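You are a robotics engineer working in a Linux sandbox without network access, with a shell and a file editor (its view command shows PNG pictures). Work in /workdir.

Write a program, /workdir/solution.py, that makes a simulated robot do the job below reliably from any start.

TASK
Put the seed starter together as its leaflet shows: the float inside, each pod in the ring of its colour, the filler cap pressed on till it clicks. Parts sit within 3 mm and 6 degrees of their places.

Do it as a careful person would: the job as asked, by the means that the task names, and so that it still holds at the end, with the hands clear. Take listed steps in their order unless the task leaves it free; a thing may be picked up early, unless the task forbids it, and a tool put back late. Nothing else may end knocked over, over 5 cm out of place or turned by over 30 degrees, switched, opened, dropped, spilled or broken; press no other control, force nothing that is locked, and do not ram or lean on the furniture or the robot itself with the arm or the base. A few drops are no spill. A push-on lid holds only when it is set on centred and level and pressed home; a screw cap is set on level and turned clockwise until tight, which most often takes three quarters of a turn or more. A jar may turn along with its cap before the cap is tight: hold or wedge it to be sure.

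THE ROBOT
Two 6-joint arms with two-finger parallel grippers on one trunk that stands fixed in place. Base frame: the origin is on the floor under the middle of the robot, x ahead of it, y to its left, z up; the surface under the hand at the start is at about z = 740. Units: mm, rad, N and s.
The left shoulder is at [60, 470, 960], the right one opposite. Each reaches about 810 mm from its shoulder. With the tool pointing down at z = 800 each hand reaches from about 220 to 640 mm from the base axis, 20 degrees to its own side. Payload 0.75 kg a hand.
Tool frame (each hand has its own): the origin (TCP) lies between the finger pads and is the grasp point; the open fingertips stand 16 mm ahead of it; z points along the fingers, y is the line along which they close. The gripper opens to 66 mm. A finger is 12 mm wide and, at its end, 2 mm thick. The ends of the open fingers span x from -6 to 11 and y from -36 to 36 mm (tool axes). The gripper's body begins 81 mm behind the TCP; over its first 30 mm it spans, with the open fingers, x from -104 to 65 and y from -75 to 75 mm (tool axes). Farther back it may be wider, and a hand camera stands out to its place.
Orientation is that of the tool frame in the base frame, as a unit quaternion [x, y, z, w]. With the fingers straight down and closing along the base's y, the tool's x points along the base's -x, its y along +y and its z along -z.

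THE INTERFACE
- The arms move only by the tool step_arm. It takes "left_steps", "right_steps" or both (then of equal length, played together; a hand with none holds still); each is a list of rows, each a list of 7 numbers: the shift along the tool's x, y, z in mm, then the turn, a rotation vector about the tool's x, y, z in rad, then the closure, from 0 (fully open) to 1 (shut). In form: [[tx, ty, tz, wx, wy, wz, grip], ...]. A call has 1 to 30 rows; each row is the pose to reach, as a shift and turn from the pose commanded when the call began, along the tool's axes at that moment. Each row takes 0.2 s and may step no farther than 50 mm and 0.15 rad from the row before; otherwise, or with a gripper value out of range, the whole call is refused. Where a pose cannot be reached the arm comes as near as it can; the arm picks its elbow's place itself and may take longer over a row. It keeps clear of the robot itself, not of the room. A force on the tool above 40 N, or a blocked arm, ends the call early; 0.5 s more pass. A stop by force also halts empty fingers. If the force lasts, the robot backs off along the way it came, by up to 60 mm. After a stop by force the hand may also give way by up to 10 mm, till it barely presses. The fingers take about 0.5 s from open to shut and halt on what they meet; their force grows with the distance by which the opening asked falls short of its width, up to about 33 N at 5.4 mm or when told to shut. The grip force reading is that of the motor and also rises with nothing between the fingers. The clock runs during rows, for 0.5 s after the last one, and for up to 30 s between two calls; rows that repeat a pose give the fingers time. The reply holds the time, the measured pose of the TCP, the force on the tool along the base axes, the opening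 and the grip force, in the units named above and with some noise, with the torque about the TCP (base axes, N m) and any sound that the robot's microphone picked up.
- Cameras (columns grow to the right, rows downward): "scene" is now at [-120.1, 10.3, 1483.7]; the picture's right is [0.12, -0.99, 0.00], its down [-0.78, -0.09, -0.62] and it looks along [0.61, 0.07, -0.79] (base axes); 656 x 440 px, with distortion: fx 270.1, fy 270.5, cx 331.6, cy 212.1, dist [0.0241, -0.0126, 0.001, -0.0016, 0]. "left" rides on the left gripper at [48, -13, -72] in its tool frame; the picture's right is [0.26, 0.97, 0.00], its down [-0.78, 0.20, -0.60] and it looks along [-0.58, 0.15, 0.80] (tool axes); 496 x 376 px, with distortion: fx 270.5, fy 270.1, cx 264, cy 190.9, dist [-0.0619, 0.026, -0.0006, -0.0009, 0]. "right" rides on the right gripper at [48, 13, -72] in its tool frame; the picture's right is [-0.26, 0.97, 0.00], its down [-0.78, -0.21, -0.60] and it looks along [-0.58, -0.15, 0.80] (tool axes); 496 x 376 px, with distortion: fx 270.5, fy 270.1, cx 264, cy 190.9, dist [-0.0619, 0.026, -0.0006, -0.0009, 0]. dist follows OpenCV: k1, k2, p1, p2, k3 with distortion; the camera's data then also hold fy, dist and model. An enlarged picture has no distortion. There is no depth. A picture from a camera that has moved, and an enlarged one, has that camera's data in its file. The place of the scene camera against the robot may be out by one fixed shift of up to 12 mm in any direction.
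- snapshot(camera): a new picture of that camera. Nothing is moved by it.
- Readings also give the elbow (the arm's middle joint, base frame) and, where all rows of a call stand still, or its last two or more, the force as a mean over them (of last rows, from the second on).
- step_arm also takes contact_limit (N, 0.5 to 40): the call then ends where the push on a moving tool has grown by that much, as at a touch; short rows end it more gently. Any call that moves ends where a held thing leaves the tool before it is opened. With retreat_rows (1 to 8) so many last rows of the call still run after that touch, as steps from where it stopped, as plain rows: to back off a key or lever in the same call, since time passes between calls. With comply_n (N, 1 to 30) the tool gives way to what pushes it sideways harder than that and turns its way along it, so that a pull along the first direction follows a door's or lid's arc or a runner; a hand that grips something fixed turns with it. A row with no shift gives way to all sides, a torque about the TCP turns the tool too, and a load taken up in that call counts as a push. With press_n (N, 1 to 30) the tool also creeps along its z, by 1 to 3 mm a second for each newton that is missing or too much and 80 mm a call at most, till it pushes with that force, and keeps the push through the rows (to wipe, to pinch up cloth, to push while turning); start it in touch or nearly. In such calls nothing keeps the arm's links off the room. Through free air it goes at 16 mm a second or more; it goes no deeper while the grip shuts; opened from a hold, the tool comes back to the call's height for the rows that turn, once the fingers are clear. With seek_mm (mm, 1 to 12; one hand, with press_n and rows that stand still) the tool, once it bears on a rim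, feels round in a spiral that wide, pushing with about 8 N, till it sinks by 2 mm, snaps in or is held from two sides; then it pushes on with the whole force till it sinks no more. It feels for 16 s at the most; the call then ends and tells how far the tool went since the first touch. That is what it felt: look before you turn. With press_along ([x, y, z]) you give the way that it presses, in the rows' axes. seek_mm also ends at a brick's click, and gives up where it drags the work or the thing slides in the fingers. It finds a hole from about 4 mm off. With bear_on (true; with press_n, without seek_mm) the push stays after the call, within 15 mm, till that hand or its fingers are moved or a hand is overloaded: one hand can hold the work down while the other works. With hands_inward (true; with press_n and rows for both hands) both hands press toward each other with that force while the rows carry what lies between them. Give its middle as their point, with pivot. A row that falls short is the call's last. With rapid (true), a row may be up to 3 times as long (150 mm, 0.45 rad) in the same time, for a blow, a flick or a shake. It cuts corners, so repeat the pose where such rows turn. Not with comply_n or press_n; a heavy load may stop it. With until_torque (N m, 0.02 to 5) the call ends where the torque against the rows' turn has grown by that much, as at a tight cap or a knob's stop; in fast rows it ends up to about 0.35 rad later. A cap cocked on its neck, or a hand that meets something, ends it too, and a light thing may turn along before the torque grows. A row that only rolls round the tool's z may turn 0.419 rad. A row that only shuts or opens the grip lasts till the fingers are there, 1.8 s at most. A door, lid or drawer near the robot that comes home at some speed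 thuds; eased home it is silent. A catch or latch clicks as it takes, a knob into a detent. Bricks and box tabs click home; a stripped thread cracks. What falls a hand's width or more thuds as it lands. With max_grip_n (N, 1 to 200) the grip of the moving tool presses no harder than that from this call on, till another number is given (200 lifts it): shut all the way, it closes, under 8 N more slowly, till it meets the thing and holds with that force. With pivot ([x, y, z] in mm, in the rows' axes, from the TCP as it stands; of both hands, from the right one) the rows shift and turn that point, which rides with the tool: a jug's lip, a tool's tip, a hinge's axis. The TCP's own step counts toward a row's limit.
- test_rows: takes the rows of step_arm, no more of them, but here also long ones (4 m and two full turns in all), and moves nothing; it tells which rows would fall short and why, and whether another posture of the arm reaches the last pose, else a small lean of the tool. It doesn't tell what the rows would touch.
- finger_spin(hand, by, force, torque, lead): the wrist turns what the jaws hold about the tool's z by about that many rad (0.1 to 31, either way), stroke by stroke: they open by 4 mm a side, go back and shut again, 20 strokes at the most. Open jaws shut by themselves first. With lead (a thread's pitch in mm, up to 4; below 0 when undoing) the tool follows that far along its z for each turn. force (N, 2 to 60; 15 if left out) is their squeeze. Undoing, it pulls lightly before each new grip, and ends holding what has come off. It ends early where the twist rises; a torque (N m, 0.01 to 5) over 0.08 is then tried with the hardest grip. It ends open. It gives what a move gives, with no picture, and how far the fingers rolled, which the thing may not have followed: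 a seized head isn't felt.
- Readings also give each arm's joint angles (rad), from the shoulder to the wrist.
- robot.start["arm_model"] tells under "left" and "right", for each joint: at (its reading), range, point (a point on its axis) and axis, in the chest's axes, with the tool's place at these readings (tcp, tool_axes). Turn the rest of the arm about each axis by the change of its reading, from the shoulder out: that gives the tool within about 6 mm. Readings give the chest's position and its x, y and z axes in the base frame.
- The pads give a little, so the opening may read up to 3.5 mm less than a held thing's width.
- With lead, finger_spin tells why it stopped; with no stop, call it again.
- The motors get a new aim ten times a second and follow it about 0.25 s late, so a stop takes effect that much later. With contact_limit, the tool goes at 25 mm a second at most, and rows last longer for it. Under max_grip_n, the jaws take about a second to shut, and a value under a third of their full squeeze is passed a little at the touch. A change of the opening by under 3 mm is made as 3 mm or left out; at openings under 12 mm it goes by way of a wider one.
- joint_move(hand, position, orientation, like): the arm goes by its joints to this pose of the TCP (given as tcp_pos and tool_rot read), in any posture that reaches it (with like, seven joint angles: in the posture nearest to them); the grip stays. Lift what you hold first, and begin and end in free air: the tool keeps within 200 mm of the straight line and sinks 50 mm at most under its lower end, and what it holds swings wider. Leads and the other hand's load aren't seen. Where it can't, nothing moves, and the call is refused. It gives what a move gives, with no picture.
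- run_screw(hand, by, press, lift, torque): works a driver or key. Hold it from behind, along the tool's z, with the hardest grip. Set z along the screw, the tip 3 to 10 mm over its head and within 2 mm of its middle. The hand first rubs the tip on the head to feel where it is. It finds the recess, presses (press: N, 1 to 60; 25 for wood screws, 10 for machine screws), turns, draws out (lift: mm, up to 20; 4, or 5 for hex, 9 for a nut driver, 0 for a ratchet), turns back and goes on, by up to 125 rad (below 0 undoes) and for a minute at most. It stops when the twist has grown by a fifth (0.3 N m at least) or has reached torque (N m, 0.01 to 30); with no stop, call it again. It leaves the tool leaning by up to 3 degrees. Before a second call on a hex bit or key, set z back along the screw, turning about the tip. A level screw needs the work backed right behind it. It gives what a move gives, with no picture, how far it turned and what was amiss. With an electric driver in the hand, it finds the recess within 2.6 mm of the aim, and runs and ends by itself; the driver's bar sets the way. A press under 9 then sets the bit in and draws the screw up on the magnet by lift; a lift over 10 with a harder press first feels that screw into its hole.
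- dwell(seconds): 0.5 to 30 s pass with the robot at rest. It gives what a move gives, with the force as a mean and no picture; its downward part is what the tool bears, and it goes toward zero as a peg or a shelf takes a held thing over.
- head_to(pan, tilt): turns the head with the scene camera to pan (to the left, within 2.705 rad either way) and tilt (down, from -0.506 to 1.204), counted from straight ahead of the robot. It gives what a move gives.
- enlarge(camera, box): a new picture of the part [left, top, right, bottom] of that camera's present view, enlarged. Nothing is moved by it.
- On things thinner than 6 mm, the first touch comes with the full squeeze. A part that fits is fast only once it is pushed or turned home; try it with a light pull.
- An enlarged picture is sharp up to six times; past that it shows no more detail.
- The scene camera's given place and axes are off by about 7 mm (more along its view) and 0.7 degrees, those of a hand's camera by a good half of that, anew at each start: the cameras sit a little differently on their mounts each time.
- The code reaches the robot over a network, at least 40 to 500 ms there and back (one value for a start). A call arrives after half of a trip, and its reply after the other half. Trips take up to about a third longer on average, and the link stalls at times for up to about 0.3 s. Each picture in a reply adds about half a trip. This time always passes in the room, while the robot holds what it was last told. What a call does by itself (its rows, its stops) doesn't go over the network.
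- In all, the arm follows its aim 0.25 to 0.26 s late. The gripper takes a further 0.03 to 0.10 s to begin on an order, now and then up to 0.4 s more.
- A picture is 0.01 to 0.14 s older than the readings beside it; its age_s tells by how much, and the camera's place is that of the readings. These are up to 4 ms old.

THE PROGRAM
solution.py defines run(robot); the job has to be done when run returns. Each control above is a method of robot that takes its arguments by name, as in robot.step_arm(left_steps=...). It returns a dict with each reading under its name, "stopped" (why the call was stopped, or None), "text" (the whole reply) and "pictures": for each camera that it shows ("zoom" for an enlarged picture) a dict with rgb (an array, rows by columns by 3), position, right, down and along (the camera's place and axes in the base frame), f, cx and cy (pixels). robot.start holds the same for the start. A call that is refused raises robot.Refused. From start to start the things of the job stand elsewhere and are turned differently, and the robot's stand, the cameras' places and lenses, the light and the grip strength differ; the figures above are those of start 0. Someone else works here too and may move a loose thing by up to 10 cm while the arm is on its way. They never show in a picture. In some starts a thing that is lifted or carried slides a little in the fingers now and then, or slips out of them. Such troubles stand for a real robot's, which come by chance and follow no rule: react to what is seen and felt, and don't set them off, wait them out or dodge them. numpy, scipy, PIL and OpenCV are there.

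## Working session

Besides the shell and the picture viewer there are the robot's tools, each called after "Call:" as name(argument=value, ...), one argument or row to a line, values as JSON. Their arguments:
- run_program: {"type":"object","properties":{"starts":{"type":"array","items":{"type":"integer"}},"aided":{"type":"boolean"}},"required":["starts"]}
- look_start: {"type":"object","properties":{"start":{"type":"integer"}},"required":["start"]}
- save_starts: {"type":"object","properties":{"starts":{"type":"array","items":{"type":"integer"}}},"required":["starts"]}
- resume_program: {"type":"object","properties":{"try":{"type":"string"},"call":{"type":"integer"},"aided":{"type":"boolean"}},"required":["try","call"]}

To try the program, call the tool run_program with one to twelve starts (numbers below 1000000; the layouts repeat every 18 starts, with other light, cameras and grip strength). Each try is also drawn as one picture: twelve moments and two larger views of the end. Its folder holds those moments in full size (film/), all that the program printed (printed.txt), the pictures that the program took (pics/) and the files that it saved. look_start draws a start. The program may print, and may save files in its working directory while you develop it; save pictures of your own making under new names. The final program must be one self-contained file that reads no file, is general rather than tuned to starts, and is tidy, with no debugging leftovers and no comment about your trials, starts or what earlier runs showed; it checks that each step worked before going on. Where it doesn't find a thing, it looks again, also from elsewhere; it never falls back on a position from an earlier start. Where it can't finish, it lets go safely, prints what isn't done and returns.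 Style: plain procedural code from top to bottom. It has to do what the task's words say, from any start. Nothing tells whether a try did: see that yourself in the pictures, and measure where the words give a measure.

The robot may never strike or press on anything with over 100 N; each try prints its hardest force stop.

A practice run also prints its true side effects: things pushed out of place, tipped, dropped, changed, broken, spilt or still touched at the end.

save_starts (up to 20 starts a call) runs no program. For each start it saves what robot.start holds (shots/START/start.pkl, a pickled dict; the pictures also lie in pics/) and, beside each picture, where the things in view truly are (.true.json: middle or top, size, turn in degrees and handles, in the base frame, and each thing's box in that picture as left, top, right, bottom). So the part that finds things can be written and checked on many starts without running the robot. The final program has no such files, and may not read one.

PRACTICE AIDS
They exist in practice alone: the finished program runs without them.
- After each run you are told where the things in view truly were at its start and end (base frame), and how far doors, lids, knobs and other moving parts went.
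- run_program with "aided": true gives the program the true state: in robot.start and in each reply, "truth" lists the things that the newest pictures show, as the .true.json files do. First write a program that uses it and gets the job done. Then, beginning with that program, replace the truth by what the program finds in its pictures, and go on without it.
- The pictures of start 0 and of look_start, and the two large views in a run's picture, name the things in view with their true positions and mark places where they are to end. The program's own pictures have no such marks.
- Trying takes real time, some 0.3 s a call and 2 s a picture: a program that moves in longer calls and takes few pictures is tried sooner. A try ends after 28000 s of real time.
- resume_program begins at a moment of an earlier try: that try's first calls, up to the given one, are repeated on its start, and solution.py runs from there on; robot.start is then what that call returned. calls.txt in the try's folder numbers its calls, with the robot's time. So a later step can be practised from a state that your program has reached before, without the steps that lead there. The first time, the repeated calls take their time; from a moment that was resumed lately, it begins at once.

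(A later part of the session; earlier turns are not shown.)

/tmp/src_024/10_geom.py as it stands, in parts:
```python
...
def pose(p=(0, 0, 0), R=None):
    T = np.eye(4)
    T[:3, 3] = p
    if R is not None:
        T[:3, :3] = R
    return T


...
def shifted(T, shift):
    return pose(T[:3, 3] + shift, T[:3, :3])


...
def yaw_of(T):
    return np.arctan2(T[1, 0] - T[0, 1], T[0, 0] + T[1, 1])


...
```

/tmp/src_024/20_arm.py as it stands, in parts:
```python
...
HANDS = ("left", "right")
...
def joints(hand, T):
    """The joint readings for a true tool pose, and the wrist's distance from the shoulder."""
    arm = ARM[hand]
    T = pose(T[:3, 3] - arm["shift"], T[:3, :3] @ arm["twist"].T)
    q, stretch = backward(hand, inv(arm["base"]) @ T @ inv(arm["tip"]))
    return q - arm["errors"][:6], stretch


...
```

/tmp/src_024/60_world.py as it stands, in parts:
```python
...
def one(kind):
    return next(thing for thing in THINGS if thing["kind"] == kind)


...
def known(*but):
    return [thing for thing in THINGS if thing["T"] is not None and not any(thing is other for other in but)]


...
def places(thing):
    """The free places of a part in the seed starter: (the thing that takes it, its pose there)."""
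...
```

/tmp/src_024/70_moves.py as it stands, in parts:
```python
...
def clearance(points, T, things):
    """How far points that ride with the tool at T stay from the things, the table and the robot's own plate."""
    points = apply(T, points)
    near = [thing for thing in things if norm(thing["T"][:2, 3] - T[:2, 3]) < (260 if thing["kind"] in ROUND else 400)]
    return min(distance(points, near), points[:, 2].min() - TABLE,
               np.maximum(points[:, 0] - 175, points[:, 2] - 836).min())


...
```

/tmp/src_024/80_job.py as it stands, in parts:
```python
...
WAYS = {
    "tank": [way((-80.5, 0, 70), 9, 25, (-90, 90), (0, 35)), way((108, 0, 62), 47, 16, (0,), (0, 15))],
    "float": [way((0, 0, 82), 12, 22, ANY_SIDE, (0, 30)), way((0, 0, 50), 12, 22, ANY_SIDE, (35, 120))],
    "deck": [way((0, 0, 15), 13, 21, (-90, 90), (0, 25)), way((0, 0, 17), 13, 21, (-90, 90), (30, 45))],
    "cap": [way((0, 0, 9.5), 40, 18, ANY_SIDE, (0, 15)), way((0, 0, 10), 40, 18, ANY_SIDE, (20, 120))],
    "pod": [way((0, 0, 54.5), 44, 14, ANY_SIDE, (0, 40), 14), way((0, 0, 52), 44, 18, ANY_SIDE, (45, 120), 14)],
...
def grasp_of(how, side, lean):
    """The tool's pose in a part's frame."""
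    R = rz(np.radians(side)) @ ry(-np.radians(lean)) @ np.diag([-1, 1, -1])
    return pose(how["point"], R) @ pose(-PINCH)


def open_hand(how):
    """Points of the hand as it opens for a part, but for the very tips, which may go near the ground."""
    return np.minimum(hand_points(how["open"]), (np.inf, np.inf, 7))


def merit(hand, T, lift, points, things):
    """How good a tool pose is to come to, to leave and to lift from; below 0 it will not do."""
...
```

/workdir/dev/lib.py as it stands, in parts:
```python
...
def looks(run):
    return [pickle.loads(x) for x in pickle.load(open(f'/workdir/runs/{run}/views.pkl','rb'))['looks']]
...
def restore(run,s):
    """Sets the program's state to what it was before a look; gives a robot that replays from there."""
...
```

View /workdir/runs/024_start27/film.png

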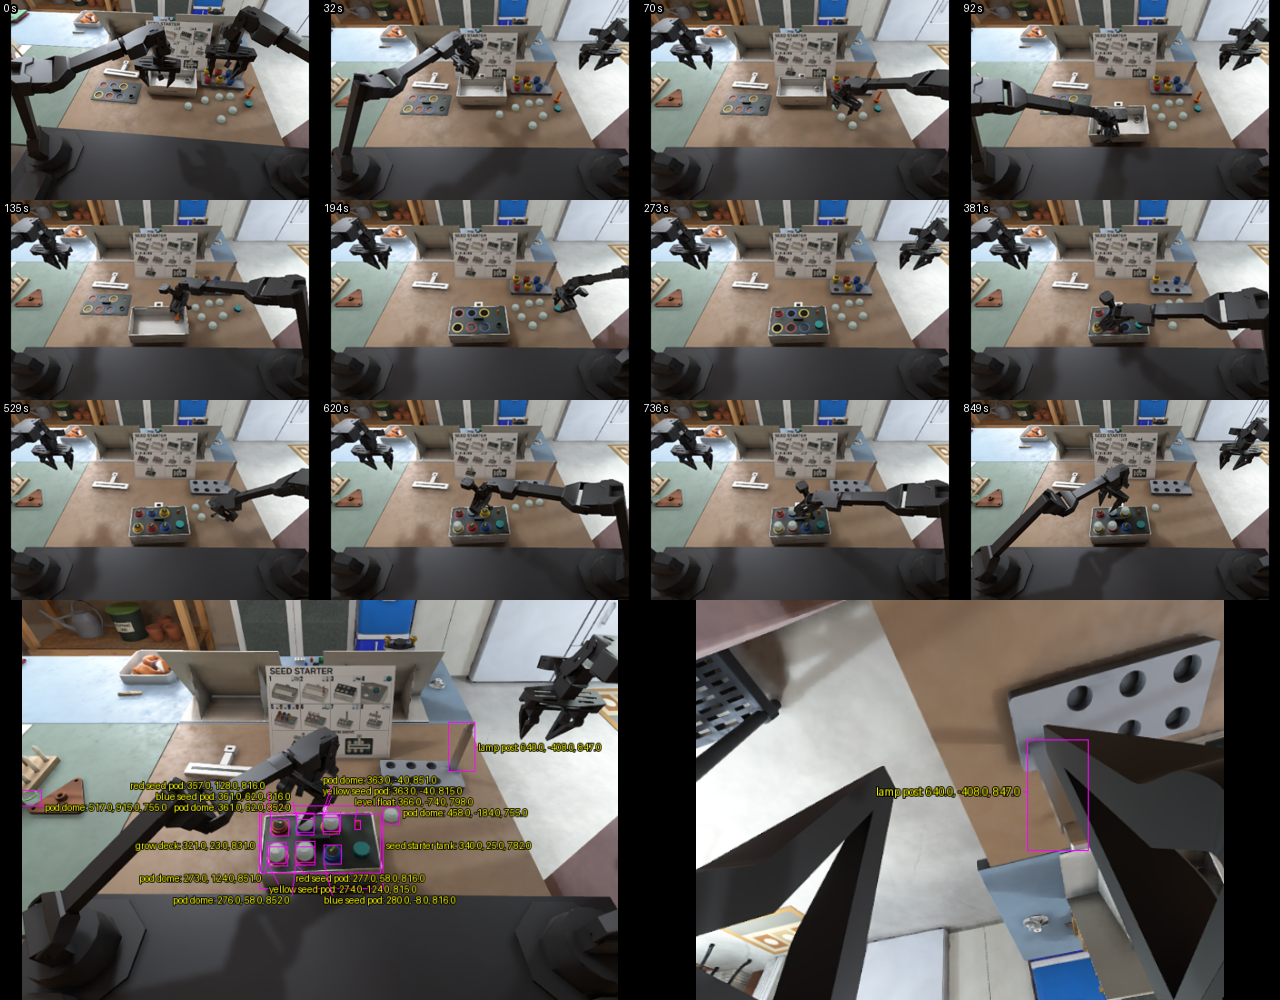

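```bash
cd /workdir; cat dev/lib.py dev/show.py dev/relook.py dev/resurvey.py; awk -F'[][ ]' '$2>=385 && $2<=410' runs/024_start27/notes.txt | cut -c1-260
```

```text
import glob,sys,pickle,json
sys.path.insert(0,'/workdir/dev')
from util import pics,rect
for _f in sorted(glob.glob('/workdir/src/*.py')):
    exec(compile(open(_f).read(),_f,'exec'))
def note(*a):print(*[round(x,2) if isinstance(x,float) else x for x in a])
def keep_picture(*a):pass
DEV={}
np.set_printoptions(suppress=True,precision=2,linewidth=200)
def draw(view,items,others=(),scale=2,terms=True):
    im=cv2.resize(np.clip(view['image'][...,::-1],0,255).astype(np.uint8),None,fx=scale,fy=scale,interpolation=cv2.INTER_CUBIC)
    if view['cover'] is not None:
        c,_=cv2.findContours(cv2.resize(view['cover'],None,fx=scale,fy=scale,interpolation=cv2.INTER_NEAREST),cv2.RETR_LIST,cv2.CHAIN_APPROX_SIMPLE)
        cv2.drawContours(im,c,-1,(255,0,255),1)
    for k,(shape,T) in enumerate(items):
        e=edges_in_view(view,[(shape,pose())],T,list(others)+[x for j,x in enumerate(items) if j!=k])
        if len(e[0])<2:continue
        px,n=edge_pixels(view,T,e);o,s=match_edges(view,px,n,e[3],1)
        for p,a,b in zip(px,o,s):
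            cv2.circle(im,tuple(np.round((p+0.5)*scale*16-8).astype(int)),14,(0,255,0) if abs(a)<1.2 and b>0.2 else (0,0,255),-1,cv2.LINE_AA,4)
    return im
def sheet(ims,nc,out='/workdir/pics/a.png',width=1600):
    H=max(i.shape[0] for i in ims);W=max(i.shape[1] for i in ims);nr=(len(ims)+nc-1)//nc
    M=np.zeros((H*nr,W*nc,3),np.uint8)
    for k,i in enumerate(ims):M[k//nc*H:k//nc*H+i.shape[0],k%nc*W:k%nc*W+i.shape[1]]=i
    if M.shape[1]>width:M=cv2.resize(M,None,fx=width/M.shape[1],fy=width/M.shape[1],interpolation=cv2.INTER_AREA)
    cv2.imwrite(out,M)
from scipy.spatial import cKDTree
def dims(maker,par,free,obs,spreads=(6,4,3,2,1.5,1,1),psig=3.0):
    """obs: list of dict(views,T,sigma,others)"""
    par=dict(par);par0=dict(par)
    for spread in spreads:
        n=len(free);H=np.zeros((n+6*len(obs),)*2);g=np.zeros(len(H));S=maker(**par)
        SP=[maker(**{**par,k:par[k]+0.02}) for k in free];tot=0;ok=0
        for j,o in enumerate(obs):
            o.setdefault('prior',o['T'].copy())
            for v in o['views']:
                e=edges_in_view(v,[(S,pose())],o['T'],o.get('others',()))
                if len(e[0])<5:continue
                off,w,J=edge_terms(v,o['T'],e,spread);w=np.minimum(w/0.4,1)**2;px,nr=edge_pixels(v,o['T'],e)
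                A=np.zeros((len(off),len(H)));A[:,n+6*j:n+6*j+6]=J
                for i,s in enumerate(SP):
                    e2=edges_in_view(v,[(s,pose())],o['T'],o.get('others',()))
                    d,k=cKDTree(e2[0]).query(e[0])
                    A[:,i]=np.sum((project(v,apply(o['T'],e2[0][k]))-px)*nr,1)/0.02*(d<0.15)
                w=w/(1+(off/(0.9*spread))**2)**2*0.3
                H+=A.T@(A*w[:,None]);g+=A.T@(w*off);tot+=len(off);ok+=(np.abs(off)<1.2).sum()
            b=1/(np.array(o['sigma'])*np.r_[1,1,1,[np.pi/180]*3])**2
            s=slice(n+6*j,n+6*j+6);H[s,s]+=np.diag(b);g[s]+=b*difference(o['prior'],o['T'])
        H[:n,:n]+=np.eye(n)/psig**2;g[:n]+=np.array([par0[k]-par[k] for k in free])/psig**2
        x=np.linalg.solve(H,g)
        for i,k in enumerate(free):par[k]+=x[i]
        for j,o in enumerate(obs):o['T']=nudged(o['T'],x[n+6*j:n+6*j+6])
    sd=np.sqrt(np.diag(np.linalg.inv(H)))
    print(f'{ok}/{tot}',' '.join(f'{k}={par[k]:.2f}({sd[i]:.2f})' for i,k in enumerate(free)))
    return par
def crop(view,shape,T,im,scale=2,m=25):
    e=edges_in_view(view,[(shape,pose())],T);px=project(view,apply(T,e[0]))*scale
    a=np.maximum(px.min(0)-m,0).astype(int);b=(px.max(0)+m).astype(int)
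    c=im[a[1]:b[1],a[0]:b[0]];f=min(530/c.shape[1],440/c.shape[0])
    return cv2.resize(c,None,fx=f,fy=f,interpolation=cv2.INTER_AREA if f<1 else cv2.INTER_CUBIC)
import inspect
def defaults(f):return {k:v.default for k,v in inspect.signature(f).parameters.items()}
DEG=np.array([1,1,1,57.3,57.3,57.3])
def load_log(run):
    st,L=pickle.load(open(f'/workdir/runs/{run}/log.pkl','rb'))
    F=[f for f in sorted(glob.glob(f'/workdir/runs/{run}/pics/*.png'),key=lambda f:int(f.split('/')[-1].split('_')[0]))]
    n=sum(len(x[2]['pictures']) for x in L);F=F[len(F)-n:]
    for x in L:
        for p in x[2]['pictures'].values():p['file']=F.pop(0)
    return st,L
def with_rgb(r):
    return dict(r,pictures={c:dict(p,rgb=cv2.imread(p['file'])[...,::-1].copy()) for c,p in r['pictures'].items()})
class Done(BaseException):pass
class Replay:
    class Refused(Exception):pass
    def __init__(s,run,stop=None):s.start,s.L=load_log(run);s.i=0;s.stop=stop
    def __getattr__(s,name):
        def call(**k):
            if s.i>=len(s.L) or s.i==s.stop:raise Done()
            n,a,r=s.L[s.i]
            if n!=name or a.get('camera')!=k.get('camera'):print('replay diverged at',s.i,n,name);raise Done()
            s.i+=1;return with_rgb(r)
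        return call

def kept(run,call):
    """The view of a call, with the state that the program had then."""
    st,L=load_log(run);V=pickle.load(open(f'/workdir/runs/{run}/views.pkl','rb'))
    v=make_view(list(with_rgb(L[call][2])['pictures'].values())[0])
    if call not in V:return v,[]
    k=V[call];v['T']=k['T'];ARM.update({h:{**dict(errors=np.zeros(18),base=pose(),tip=pose(),how=dict(width=a.get('width'))),**a} for h,a in k['arm'].items()});cover_arms(v,k['hand'])
    return v,[(t[3] if len(t)>3 else shape_of(t[0],t[1]),t[2]) for t in k['things']]
def looks(run):
    return [pickle.loads(x) for x in pickle.load(open(f'/workdir/runs/{run}/views.pkl','rb'))['looks']]
_LOGS={}
def restore(run,s):
    """Sets the program's state to what it was before a look; gives a robot that replays from there."""
    import copy;s=copy.deepcopy(s)
    THINGS[:]=[dict({**dict(handled=False,fallen=False,last=MIDDLE,searches=0,misses=0,before=None,disproved=[]),**t},shape=shape_of(*t['shape'][0],**t['shape'][1])) for t in s['things']]
    for t in THINGS:t['on']=None if t['on'] is None else THINGS[t['on']]
    for h,a in s['arm'].items():ARM[h]=dict(a,held=None if a['held'] is None else THINGS[a['held']],goal=a['goal'] and (THINGS[a['goal'][0]],a['goal'][1]))
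    SCENE.update(s['scene']);SCENE['whole']['image']=np.zeros(SCENE['whole']['image'],np.float32)
    if run not in _LOGS:_LOGS[run]=Replay(run)
    r=_LOGS[run];r.i=s['call'];DEV['log']=r.L
    return r,s['hand'],[THINGS[i] for i in s['args']]
# show.py run call [call...]  (call = one less than the number in the notes)
exec(open('/workdir/dev/lib.py').read())
run=sys.argv[1];ims=[];raw='raw' in sys.argv
for c in [a for a in sys.argv[2:] if a!='raw']:
    v,items=kept(run,int(c));im=draw(v,[] if raw else items,scale=2)
    im=cv2.resize(im,(800,int(800*im.shape[0]/im.shape[1])),interpolation=cv2.INTER_AREA)
    cv2.putText(im,c,(5,25),0,0.8,(0,255,255),2);ims.append(im)
sheet(ims,2 if len(ims)<5 else 3,width=1800)
# relook.py RUN kinds : replays the observes with the present code
exec(open('/workdir/dev/lib.py').read())
run=sys.argv[1];kinds=sys.argv[2].split(',');N=[]
def note(*a):N.append(a)
line='';last=None
for s in looks(run):
    if s['name']!='observe':continue
    r,hand,(thing,base)=restore(run,s)
    if thing['kind'] not in kinds:continue
    held=ARM[hand]['held'] is thing;h0=ARM[hand]['hold'];N.clear();G=pose(PINCH)
    spot=ARM[hand]['goal'][1]
    if not held and thing['kind']!='cap':thing['T']=base['T']@spot
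    if s['args'][0]!=last:line+=f"\n{thing['kind']}@{s['call']}";last=s['args'][0]
    try:observe(r,hand,thing,base);e=''
    except Setback as x:e=' !'+str(x)[:30]
    except Done:continue
    sc=[n for n in N if n[0]=='observe']
    sc=sc[0][-1] if sc else [(0,0)]*4
    if held:
        M=inv(G)@ARM[hand]['hold']@inv(h0)@G;d=np.r_[M[:3,3],np.degrees(rotvec(M[:3,:3]))]
        line+=' %.2f/%.2f'%(sc[0][0],sc[2+(not parked(OTHER[hand]))][0])+(' ['+' '.join('%.0f'%x for x in d)+']' if np.abs(d).max()>1.5 else '')+e
    else:line+=' R%.2f(%.1f %.1f %.1f)'%(sc[0][0],*misfit(thing,base['T']@spot))+e
print(run,line)
# resurvey.py RUN CALL : replays the survey that ends at about this call with the present code, and draws it
exec(open('/workdir/dev/lib.py').read())
import time
def resurvey(run,call,lose=None):
    s=[s for s in looks(run) if s['call']<call-6][-1]
    r,hand,args=restore(run,s)
    k=max(i for i in range(call) if all(r.L[j][0]=='enlarge' for j in range(i,min(i+6,len(r.L)))) and i+6<=len(r.L))
    if s['name']=='observe' and not ARM[hand]['held']:args[0]['on']=args[1]
    for h in HANDS:ARM[h]['held']=None
    k0=max(i for i in range(k-6) if all(r.L[j][0]=='enlarge' for j in range(i,i+6)))
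    take_in([x[2] for x in r.L[:k0] if 'left_tcp_pos' in x[2]][-1]);r.i=k0;SCENE['overview']=overview(r)
    take_in([x[2] for x in r.L[:k] if 'left_tcp_pos' in x[2]][-1]);r.i=k
    if lose:args[0]['handled']=True;forget(args[0])
    t=time.time();survey(r);print('took',time.time()-t)
    r.i=k;return overview(r)
if __name__=='__main__':
    v=resurvey(sys.argv[1],int(sys.argv[2]),len(sys.argv)>3)
    print([(t['kind'],t['T'] is not None) for t in THINGS if not t['on']])
    sheet([draw(v,shapes(known()),scale=2)[500:1650,500:2500]],1,width=1600)
[385 486s] travel right [349.5 118.7 903.2] height 921.52 spare 0 (26 25)
[387 492s] assembly [0.4 -0.4 -0.0 0.0 0.0 -0.3] 0.79 0.81 1.01 False
[388 492s] locate 1 [2.2 0.6] [-4.5 1.0 0.8 -0.7 -1.1 0.3] 0.83 265
[388 492s]   slides (105)
[388 492s] observe [3.1 -0.7 -0.4 0.6 0.8 -0.8] [-0.0 -0.0 0.0 0.0 0.1 0.0] [1.5 0.3 0.0 -0.2 0.4 0.0] ((0.88 117) (0.00 0) (0.98 130) (0.87 436) (0.87 42) (0.90 668) (0.93 84) (1.00 11))
[390 495s]   settle [-0.8 1.0 1.1 0.5 0.1 0.0]
[391 496s]   settle [0.3 1.2 3.1 0.5 -0.2 0.1]
[392 497s]   settle [2.1 0.9 5.2 0.3 -0.6 0.2]
[393 498s]   settle [-0.3 1.5 2.3 0.4 0.0 0.2]
[394 499s]   settle [0.9 0.4 2.2 0.1 -0.0 -0.1]
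[396 499s] locate 1 [1.9 0.6] [1.2 -0.0 0.9 0.3 0.2 0.0] 0.86 326
[396 499s]   slides (116)
[396 499s] observe [0.2 -0.0 -0.2 0.0 0.1 -0.0] [-0.0 0.0 0.0 0.1 0.0 0.0] [0.2 -0.1 -0.0 0.1 -0.0 -0.0] ((0.95 139) (0.00 0) (0.99 141) (0.81 410) (0.92 102) (0.89 598) (1.00 29) (0.00 0))
[396 499s] lined [-0.3 0.1 1.3 -0.5 -0.6 -0.1]
[397 502s] !! step_arm stopped in row 4 (right hand): the held thing left the tool; the commanded pose is now the measured one (heard: thud, thud stopped in row 4 (right hand): the held thing left the tool; the commanded pose is now the measured one)
[397 502s] SETBACK the right arm was stopped: stopped in row 4 (right hand): the held thing left the tool; the commanded pose is now the measured one
[399 503s] travel right [457.9 -478.8 1046.7] height 887.56 spare 0 (3 178)
[406 509s] assembly [0.6 1.4 0.0 -0.0 -0.1 -0.0] 0.66 0.69 1.04 False
[406 509s] fallen? None
[406 509s] state 406
[406 509s] ===== dome
[406 509s] travel left [320.7 142.6 927.5] height 927.46 spare 0 (259 59)
[408 518s] locate 1 [2.5 0.7] [0.1 -1.7 0.3 -0.0 0.1 0.1] 0.84 689
[408 518s] travel left [466.1 457.8 1045.7] height 927.46 spare 0 (56 259)
[409 522s] plan dome [390.8 -342.5 739.9] [268.9 118.4 836.9] 6.54 right 0 30.00
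[409 522s] travel right [369.8 -317.3 815.1] height 815.11 spare 0 (180 34)
```

```bash
cd /workdir; grep -v settle runs/024_start27/notes.txt | awk -F'[][ ]' '$2>=440 && $2<=592' | grep -E 'lost|found|fallen|attit|SETB|travel left|plan|!!' | head -40 | cut -c1-260; echo; awk -F'[][ ]' '$2>=628 && $2<=660' runs/024_start41/notes.txt | cut -c1-260 | head -30; echo;  awk -F'[][ ]' '$2>=262 && $2<=318' runs/024_start51/notes.txt | grep -v settle| cut -c1-260
```

```text
[448 566s] lost from its seat dome 0.36
[448 566s] fallen? None
[448 566s] travel left [322.1 145.1 927.5] height 927.46 spare 0 (261 43)
[450 575s] travel left [466.6 460.0 1044.7] height 927.02 spare 0 (43 259)
[451 579s] plan dome [382.2 -219.4 740.1] [356.1 56.4 836.0] 7.33 right 0 25.00
[488 626s] lost from its seat dome 0.03
[488 626s] fallen? None
[488 626s] travel left [322.3 144.0 927.5] height 927.46 spare 0 (261 43)
[490 635s] travel left [467.0 460.4 1044.9] height 927.82 spare 0 (44 260)
[491 639s] plan dome [490.5 -347.2 739.8] [273.2 52.2 836.5] 8.39 right 0 20.00
[526 684s] lost from its seat dome 0.05
[526 684s] fallen? None
[526 684s] travel left [322.6 144.2 927.5] height 927.46 spare 0 (260 43)
[528 693s] travel left [467.6 460.3 1044.7] height 927.74 spare 0 (44 260)
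[529 697s] plan dome [480.9 -281.6 739.8] [360.4 -10.0 835.7] 8.62 right 0 20.00
[560 742s] SETBACK the dome does not sit right
[567 748s] lost from its seat dome 0.03
[567 748s] fallen? ([350.1 129.4 838.7] 0.56 16 0.49)
[567 748s] travel left [321.5 140.7 927.5] height 927.46 spare 0 (261 43)
[569 757s] travel left [466.9 460.3 1044.8] height 927.66 spare 0 (44 259)
[570 760s] fallen? ([276.6 166.9 846.8] 0.76 44 0.73)
[570 760s] found dome [276.6 166.9 846.8] [0.8 -0.6 -0.0] -35.46 0.76 44 0.50 True
[571 760s] attitude dome [292.2 147.7 844.8] [-0.0 1.0 0.2] 0.81 169
[571 760s] plan dome [292.2 147.7 844.8] [353.6 117.5 835.4] 3.59 left 0 30.00
[571 760s] travel left [306.0 216.0 888.1] height 888.06 spare 0 (259 38)
[573 781s] attitude dome [269.3 115.0 836.7] [0.0 -0.0 1.0] 0.95 114
[573 781s] SETBACK the dome is not where it was
[573 781s] travel left [467.1 459.5 1045.6] height 887.62 spare 0 (59 257)
[580 790s] fallen? None
[580 790s] travel left [252.3 118.2 927.5] height 927.46 spare 0 (259 43)
[582 799s] travel left [467.6 460.3 1045.0] height 927.84 spare 0 (44 260)
[583 803s] fallen? None
[583 803s] travel left [391.2 141.8 911.2] height 911.15 spare 0 (261 38)
[585 814s] travel left [466.7 460.4 1044.5] height 909.13 spare 0 (36 259)
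[586 817s] fallen? ([318.8 95.8 850.8] 0.67 24 0.88)
[586 817s] found dome [318.8 95.8 850.8] [0.8 -0.5 0.2] -32.95 0.67 24 0.50 True
[587 817s] attitude dome [330.6 108.3 860.6] [0.9 -0.3 -0.2] 0.53 182
[587 817s] plan dome [318.8 95.8 850.8] [353.6 117.5 835.4] 4.00 left 1 70.00
[587 817s] travel left [335.5 71.9 922.6] height 922.60 spare 0 (259 39)
[589 838s] attitude dome [336.8 110.1 856.3] [0.6 -0.5 -0.7] 0.64 142

[634 908s] state 634
[634 908s] ===== lamp
[634 908s] SETBACK no lamp can be taken to its place
[640 908s] found lamp [683.9 364.1 740.0] [0.0 0.0 1.0] 20.80 0.58 135 0.44 False
[640 908s] state 640
[640 908s] ===== lamp
[640 908s] plan lamp [683.9 364.1 740.0] [312.8 24.4 958.8] 3.14 left 1 45.00
[640 908s] travel left [702.6 371.2 804.2] height 804.24 spare 0 (262 24)
[642 922s] locate 8 [3.1 0.7] [-0.2 -0.6 -1.2 0.3 -0.4 -0.4] 0.72 283
[642 922s] look_at lamp [0.5 0.2 -0.7 0.1 -0.4 -0.0] [-0.5 -0.3 0.1 -0.0 0.2 0.1] ((0.72 281) (0.00 0))
[644 925s] locate 8 [1.9 0.6] [0.6 0.3 -0.3 0.2 -0.9 0.1] 0.68 298
[644 925s] look_at lamp [0.7 0.2 -1.1 0.3 -0.6 0.0] [-1.5 -0.2 0.2 -0.2 0.4 -0.1] ((0.67 294) (0.00 0))
[644 925s]   settle [-1.0 0.3 -0.3 -0.7 1.8 -0.4]
[646 928s] locate 8 [1.7 0.5] [3.5 1.5 2.3 -2.6 -0.5 2.5] 0.31 73
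[646 928s] look_at lamp [0.3 0.1 0.7 -0.2 0.1 -0.1] [-1.9 -0.6 -0.1 0.2 -0.1 1.2] ((0.13 32) (0.00 0))
[646 928s] SETBACK the lamp is not where it was
[646 928s] travel left [474.1 471.0 1042.9] height 780.91 spare 0 (2 258)
[653 933s] lost lamp 0.26
[653 933s] found lamp [707.9 347.2 739.7] [0.0 0.0 1.0] 16.05 0.94 218 0.73 False
[653 933s] state 653
[653 933s] ===== lamp
[653 933s] SETBACK no lamp can be taken to its place
[659 933s] found lamp [715.1 321.9 740.0] [0.0 0.0 1.0] 16.14 0.57 131 0.35 False
[659 933s] state 659
[659 933s] ===== lamp
[659 933s] SETBACK no lamp can be taken to its place

[262 297s] state 262
[262 297s] ===== pod
[262 297s] plan yellow pod [592.7 -305.6 746.6] [274.5 117.8 777.5] 5.61 right 0 30.00
[262 297s] travel right [560.9 -300.9 865.4] height 865.44 spare 0 (200 35)
[264 303s] locate 1 [2.3 0.6] [-0.2 -0.7 0.6 0.3 0.1 -0.1] 0.85 531
[264 303s] look_at yellow pod [-0.2 0.2 0.2 -0.0 0.1 -0.0] [-0.3 0.4 0.7 0.1 -0.2 0.0] ((0.87 146) (0.81 374))
[266 304s] locate 1 [1.9 0.6] [-0.2 0.2 0.3 0.0 -0.1 0.1] 0.84 516
[266 304s] look_at yellow pod [-0.1 -0.1 0.1 0.0 0.0 0.1] [-0.2 0.0 0.2 0.1 -0.0 0.0] ((0.85 180) (0.81 325))
[268 306s] locate 8 [1.7 0.5] [-0.1 0.4 -0.6 0.0 0.1 0.0] 0.74 459
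[268 306s] look_at yellow pod [-0.2 -0.0 0.1 -0.1 0.0 0.1] [-0.1 0.1 -0.0 0.0 0.1 0.0] ((0.65 160) (0.76 287))
[271 311s] shut yellow pod 42.40 13.80
[273 312s] travel right [272.6 116.0 913.5] height 961.99 spare 0 (12 25)
[275 318s] assembly [-0.0 -0.1 0.1 -0.0 0.1 -0.1] 0.75 0.76 1.00 False
[276 318s] locate 8 [2.3 0.6] [-0.3 -0.8 -1.5 0.4 0.0 -0.1] 0.70 269
[276 318s]   slides (68)
[276 318s] observe [-0.3 0.1 0.2 -0.4 0.3 0.1] [-0.0 -0.0 0.0 -0.0 -0.0 -0.0] [-0.2 0.1 -0.0 -0.0 0.1 0.1] ((0.41 104) (0.00 0) (0.86 110) (0.67 226) (1.00 147) (1.00 77))
[281 324s] assembly [-0.1 -0.1 0.0 0.0 0.0 -0.1] 0.71 0.72 1.00 False
[282 324s] locate 8 [1.6 0.5] [0.1 0.3 2.1 0.4 -0.1 -0.1] 0.72 308
[282 324s]   slides (59)
[282 324s] observe [-0.0 -0.1 0.2 -0.0 0.1 0.0] [-0.1 -0.0 -0.0 -0.0 0.0 -0.0] [0.2 0.0 0.1 0.0 0.1 -0.1] ((0.38 96) (0.00 0) (0.87 104) (0.65 205) (0.99 151) (1.00 49))
[282 324s] SETBACK the yellow pod is not seen where it should be
[283 328s] travel right [458.9 -472.1 1046.7] height 941.81 spare 0 (54 184)
[290 333s] state 290
[290 333s] ===== pod
[290 333s] travel right [272.6 115.9 913.4] height 913.39 spare 0 (186 25)
[292 340s] assembly [-0.1 0.0 0.0 -0.0 0.0 0.0] 0.80 0.80 1.01 False
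[293 340s] locate 8 [0.9 0.3] [0.4 0.4 0.6 0.4 0.1 -0.5] 0.70 268
[293 340s]   slides (62)
[293 340s] observe [-0.5 -0.3 0.4 -0.1 0.2 0.3] [-0.0 0.0 0.0 0.0 0.0 -0.0] [0.1 0.0 -0.0 -0.0 0.1 -0.0] ((0.40 102) (0.00 0) (0.85 113) (0.74 254) (0.99 142) (1.00 94))
[295 344s] assembly [-0.0 0.0 0.0 0.0 0.0 -0.0] 0.74 0.74 1.00 False
[296 344s] locate 8 [1.5 0.5] [-0.4 -0.3 -0.7 0.1 -0.1 0.1] 0.75 319
[296 344s]   slides (59)
[296 344s] observe [-0.1 -0.0 0.2 -0.1 0.2 -0.0] [-0.0 -0.0 -0.0 -0.0 0.0 -0.0] [0.0 -0.0 0.1 0.0 0.1 -0.1] ((0.38 97) (0.00 0) (0.87 104) (0.69 216) (0.99 154) (1.00 50))
[296 344s] SETBACK the yellow pod is not seen where it should be
[297 348s] travel right [458.9 -472.3 1045.8] height 942.38 spare 0 (54 184)
[304 353s] state 304
[304 353s] ===== pod
[304 353s] travel right [518.5 -417.6 834.8] height 834.77 spare 0 (185 30)
[306 359s] locate 1 [2.3 0.6] [-0.2 -0.4 0.7 -0.1 0.2 0.1] 0.96 131
[306 359s]   slides (87 58 58 58)
[310 365s] travel right [459.0 -472.4 1046.4] height 855.60 spare 0 (32 198)
[317 370s] state 317
[317 370s] ===== pod
[317 370s] plan yellow pod [522.6 -418.6 740.0] [274.3 117.9 777.6] 5.52 right 0 35.00
[317 370s] travel right [517.3 -456.3 855.6] height 855.65 spare 0 (199 35)
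```

```bash
cd /workdir; python3 dev/show.py 024_start51 275 281 280 ; cp pics/a.png pics/b.png; python3 dev/show.py 024_start51 275 281 raw; cp pics/a.png pics/c.png; python3 dev/show.py 024_start41 641 645 raw
```

```text
(no output)
```

View /workdir/pics/b.png

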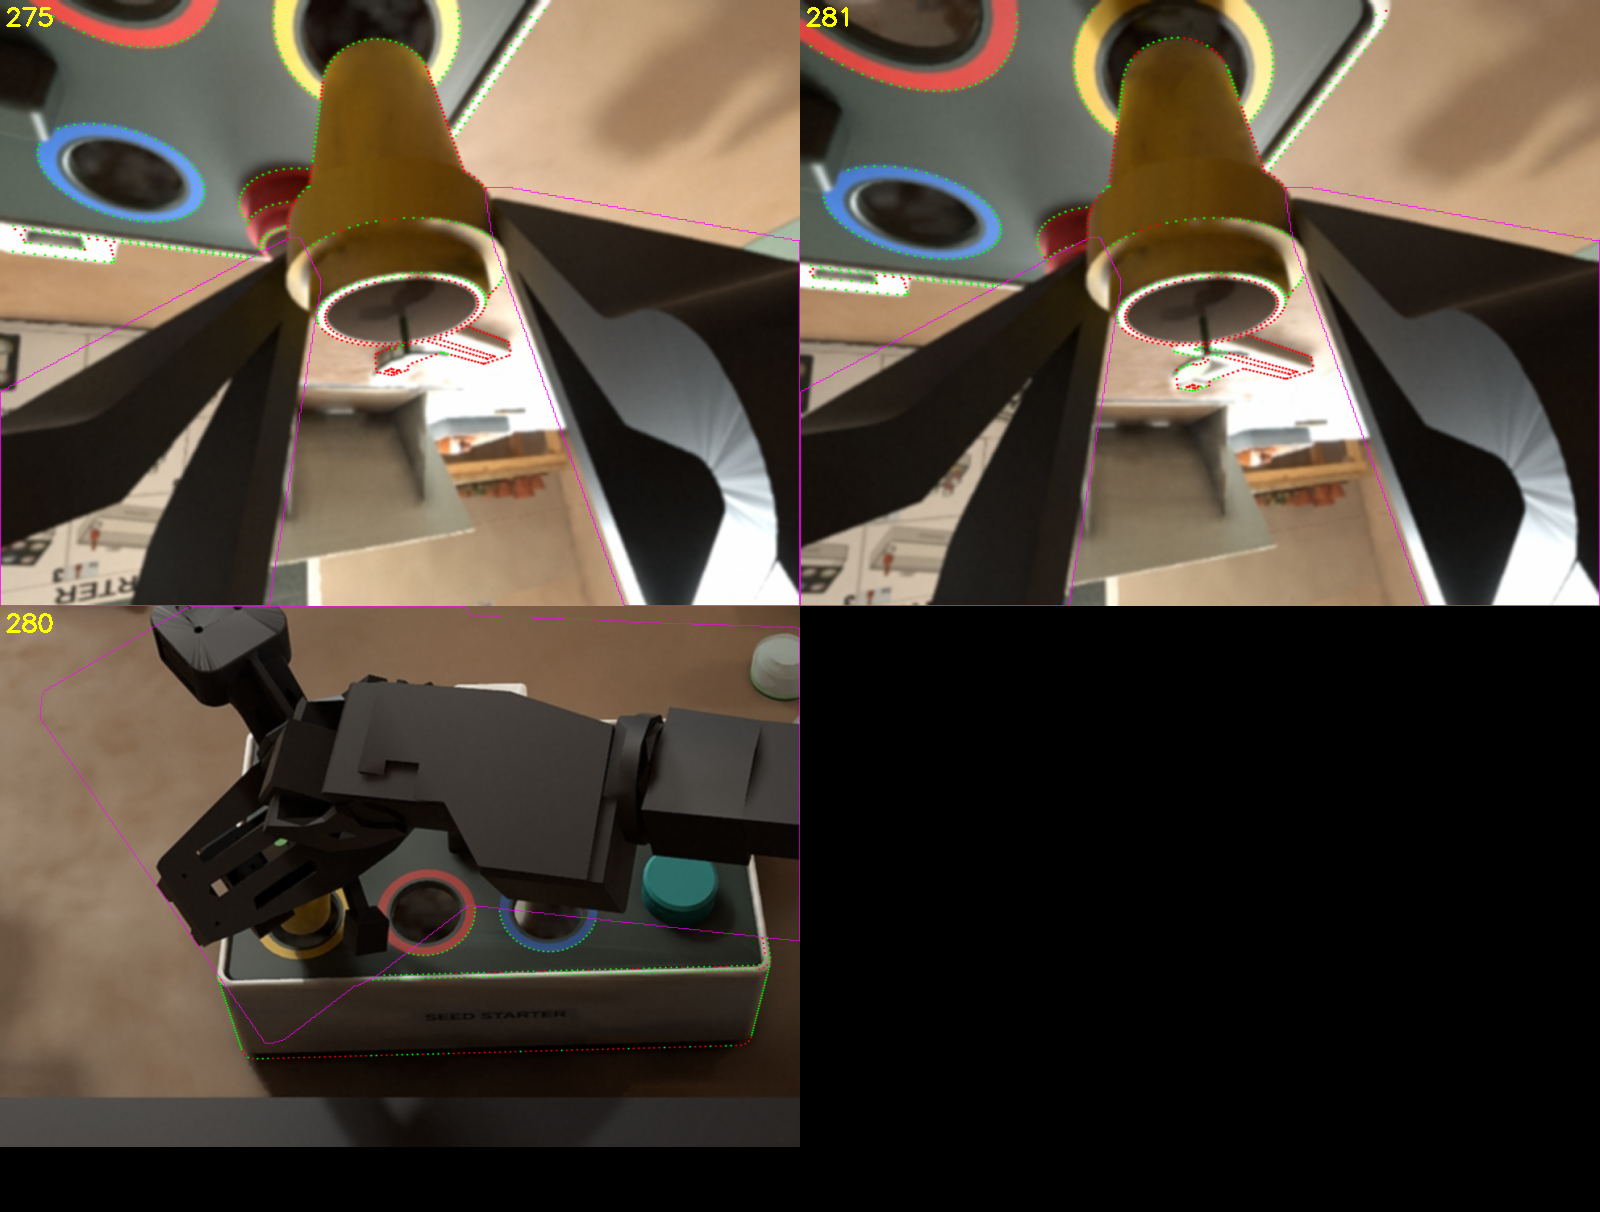

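View /workdir/pics/c.png

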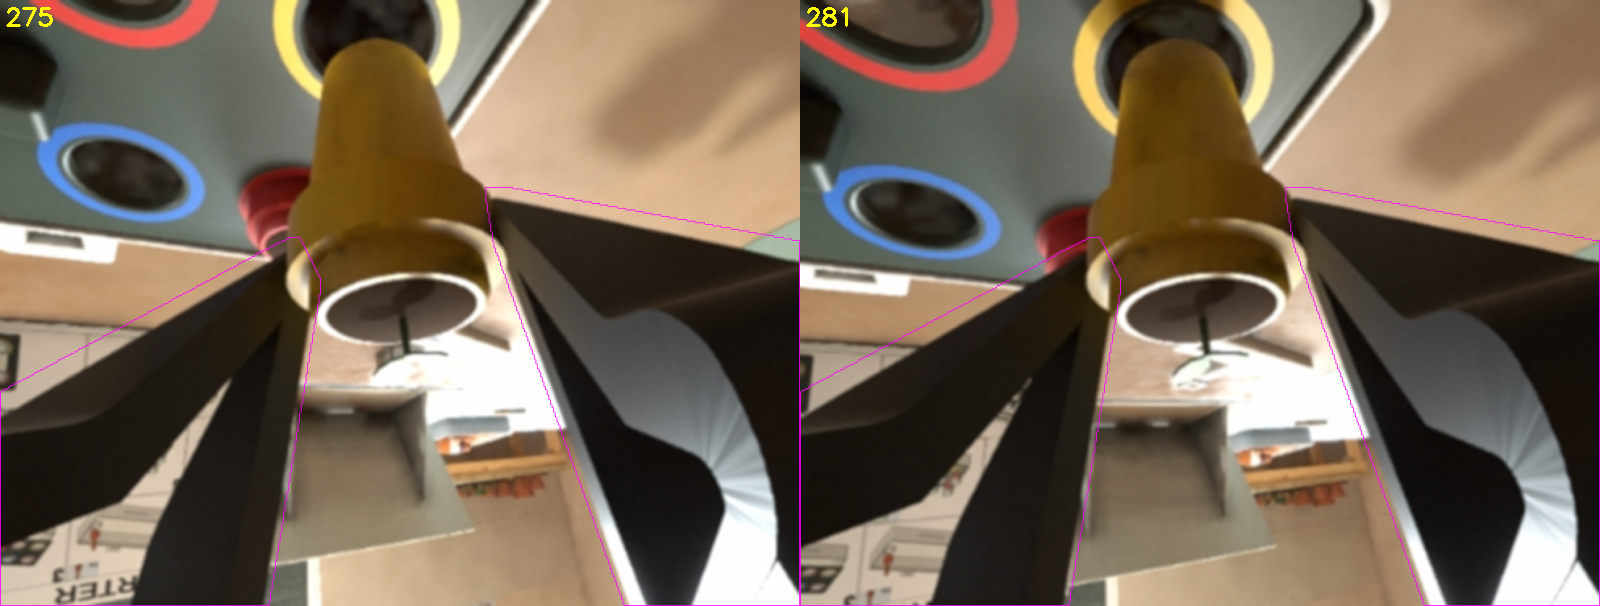

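View /workdir/pics/a.png

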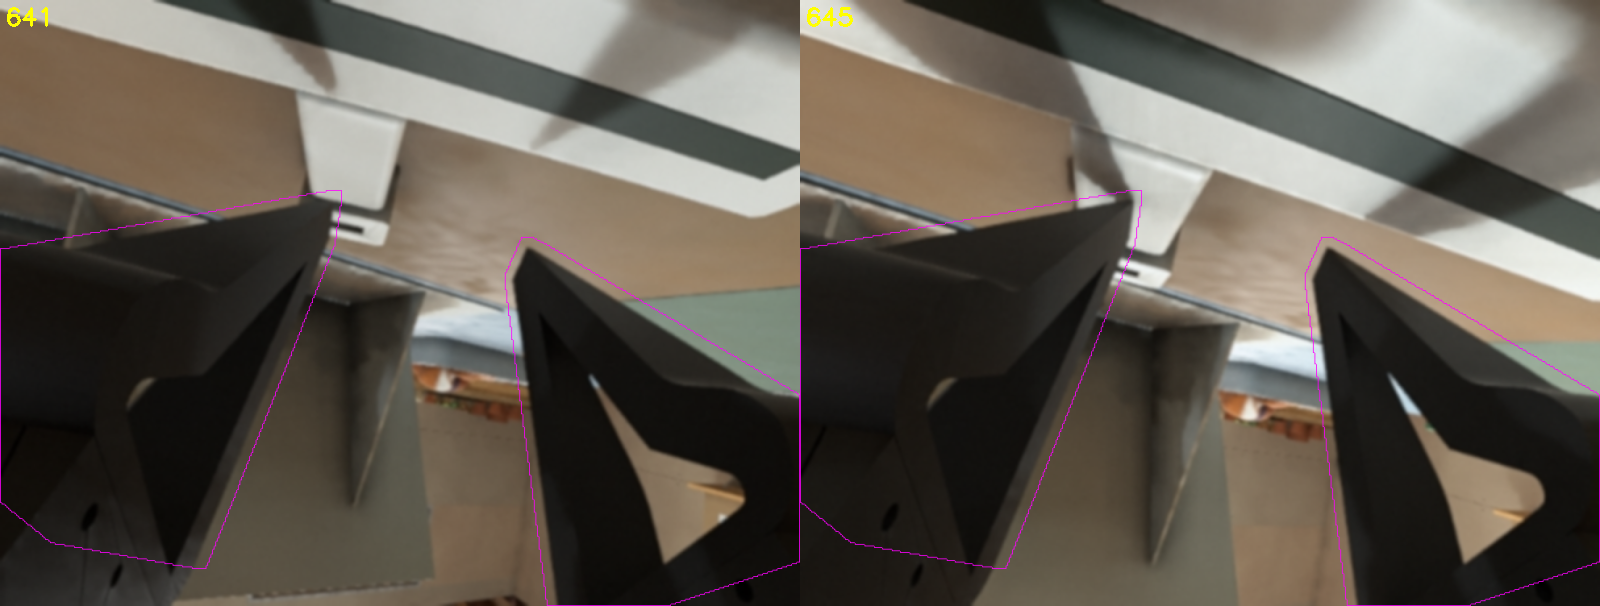

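```bash
cd /workdir; cat > /tmp/t8.py <<'E'
exec(open('/workdir/dev/lib.py').read())
run='024_start41'
s=[s for s in looks(run) if s['call']<634][-1]
r,hand,args=restore(run,s)
one('post')['on']=one('tank')
lamp=one('lamp');print(lamp['T'][:3,3],np.degrees(yaw_of(lamp['T'])))
base,place=places(lamp)[0];print(place[:3,3])
for how in WAYS['lamp']:
  pts=open_hand(how)
  for hand in HANDS:
    for side in how['sides']:
      print(how['point'],hand,side,[(lean,round(merit(hand,lamp['T']@grasp_of(how,side,lean),35,pts,known(lamp)),1),round(merit(hand,place@grasp_of(how,side,lean),51,pts,known(lamp)),1)) for lean in how['leans']])
how=WAYS['lamp'][1]
for lean in (35,40,45,50,55):
  T=lamp['T']@grasp_of(how,0,lean);print(lean,joints('left',T),joints('left',T@pose((0,0,-60))),clearance(open_hand(how),T,known(lamp)))
  T=place@grasp_of(how,0,lean);print('   ',joints('left',T),joints('left',shifted(T,(0,0,51))),joints('left',T@pose((0,0,-60))),clearance(open_hand(how),T,known(lamp)))
E
python3 /tmp/t8.py
```

```text
[694.58 340.15 738.81] 20.86681822744769
[313.1   24.39 958.77]
(50, 0, 11) left 0 [(0, -2.1, -1.2), (5, -1.9, -1.0), (10, -1.7, 3.1), (15, np.float64(-1.7), 4.1), (20, np.float64(-1.7), 4.9), (25, np.float64(-1.7), 5.6), (30, np.float64(-1.8), 6.3)]
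(50, 0, 11) right 0 [(0, -6.1, -1.5), (5, -5.9, -1.4), (10, -5.7, -1.3), (15, -5.6, -1.2), (20, -5.4, -1.1), (25, -5.2, 2.8), (30, -5.1, 3.9)]
(68, 0, 11) left 0 [(0, -2.3, -1.2), (5, -2.1, -1.1), (10, -1.9, -1.0), (15, -1.7, 3.3), (20, np.float64(-1.7), 4.3), (25, np.float64(-1.7), 5.1), (30, np.float64(-1.8), 5.9), (35, np.float64(-1.8), 6.5), (40, np.float64(-1.5), 7.0), (45, np.float64(-1.3), np.float64(7.2)), (50, np.float64(-1.1), np.float64(6.6)), (55, np.float64(-1.1), np.float64(6.0))]
(68, 0, 11) left 180 [(0, -2.2, -1.2), (5, -2.4, -1.3), (10, -2.6, -1.4), (15, -2.9, -1.5), (20, -3.1, -1.6), (25, -3.3, -1.7), (30, -3.5, -1.8), (35, -3.7, -1.9), (40, -3.8, -2.0), (45, -4.0, -2.1), (50, -4.2, -2.1), (55, -4.3, -2.2)]
(68, 0, 11) right 0 [(0, -6.2, -1.6), (5, -6.1, -1.5), (10, -5.9, -1.4), (15, -5.7, -1.3), (20, -5.6, -1.2), (25, -5.4, -1.0), (30, -5.3, 3.1), (35, -5.1, 4.2), (40, -5.0, 5.2), (45, -4.9, 5.9), (50, -4.8, 6.6), (55, -4.7, np.float64(6.0))]
(68, 0, 11) right 180 [(0, -6.2, -1.6), (5, -6.4, -1.7), (10, -6.6, -1.9), (15, -6.8, -2.0), (20, -7.0, -2.1), (25, -7.2, -2.2), (30, -7.4, -2.3), (35, -7.6, -2.4), (40, -7.8, -2.5), (45, -8.0, -2.6), (50, -8.1, -2.7), (55, -8.3, -2.8)]
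35 (array([-0.24,  1.38,  0.31,  0.39,  1.03, -0.7 ]), 607.7968753256399) (array([-0.28,  1.06,  0.78,  0.46,  0.9 , -0.82]), 579.6027386733934) 8.960948320523698
    (array([-1.14,  0.51,  1.21,  0.58,  1.3 , -1.31]), 528.4047944454041) (array([-1.14,  0.5 ,  1.07,  0.56,  1.43, -1.22]), 548.7176857878314) (array([-1.21,  0.45,  1.14,  0.57,  1.44, -1.29]), 538.4876715766162) 27.69714317624666
40 (array([-0.26,  1.28,  0.54,  0.53,  0.85, -0.85]), 596.4023735475957) (array([-0.3 ,  1.01,  0.94,  0.62,  0.77, -0.99]), 564.2610787971811) 8.129805050505865
    (array([-1.17,  0.5 ,  1.27,  0.68,  1.26, -1.39]), 520.0573179890873) (array([-1.17,  0.48,  1.13,  0.65,  1.39, -1.29]), 539.6466068255794) (array([-1.24,  0.44,  1.22,  0.67,  1.4 , -1.38]), 527.9701884097267) 28.442488094573857
45 (array([-0.27,  1.23,  0.7 ,  0.71,  0.73, -1.03]), 586.2909073662603) (array([-0.32,  0.98,  1.05,  0.83,  0.69, -1.2 ]), 550.552968132388) 7.30914299292067
    (array([-1.2 ,  0.5 ,  1.32,  0.79,  1.24, -1.48]), 512.1058883061578) (array([-1.2 ,  0.47,  1.2 ,  0.75,  1.35, -1.37]), 530.8138323526362) (array([-1.28,  0.43,  1.28,  0.77,  1.38, -1.46]), 517.9171415593769) 29.215788364068903
50 (array([-0.28,  1.2 ,  0.8 ,  0.92,  0.66, -1.25]), 577.6086614008136) (array([-0.33,  0.97,  1.14,  1.06,  0.64, -1.45]), 538.711107091835) 6.505207881555634
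    (array([-1.22,  0.5 ,  1.36,  0.89,  1.23, -1.57]), 504.63112158064905) (array([-1.22,  0.46,  1.25,  0.85,  1.33, -1.45]), 522.3003456473537) (array([-1.31,  0.43,  1.34,  0.87,  1.36, -1.55]), 508.4347844513447) 30.011109318104467
55 (array([-0.3 ,  1.19,  0.88,  1.16,  0.62, -1.48]), 570.4883095348763) (array([-0.35,  0.97,  1.21,  1.31,  0.63, -1.7 ]), 528.953676726284) 0.704055443634843
    (array([-1.24,  0.5 ,  1.4 ,  1.  ,  1.23, -1.66]), 497.7126055248527) (array([-1.24,  0.46,  1.31,  0.96,  1.31, -1.53]), 514.1883641109388) (array([-1.35,  0.44,  1.39,  0.97,  1.36, -1.64]), 499.62974450591497) 30.8222023901123
```

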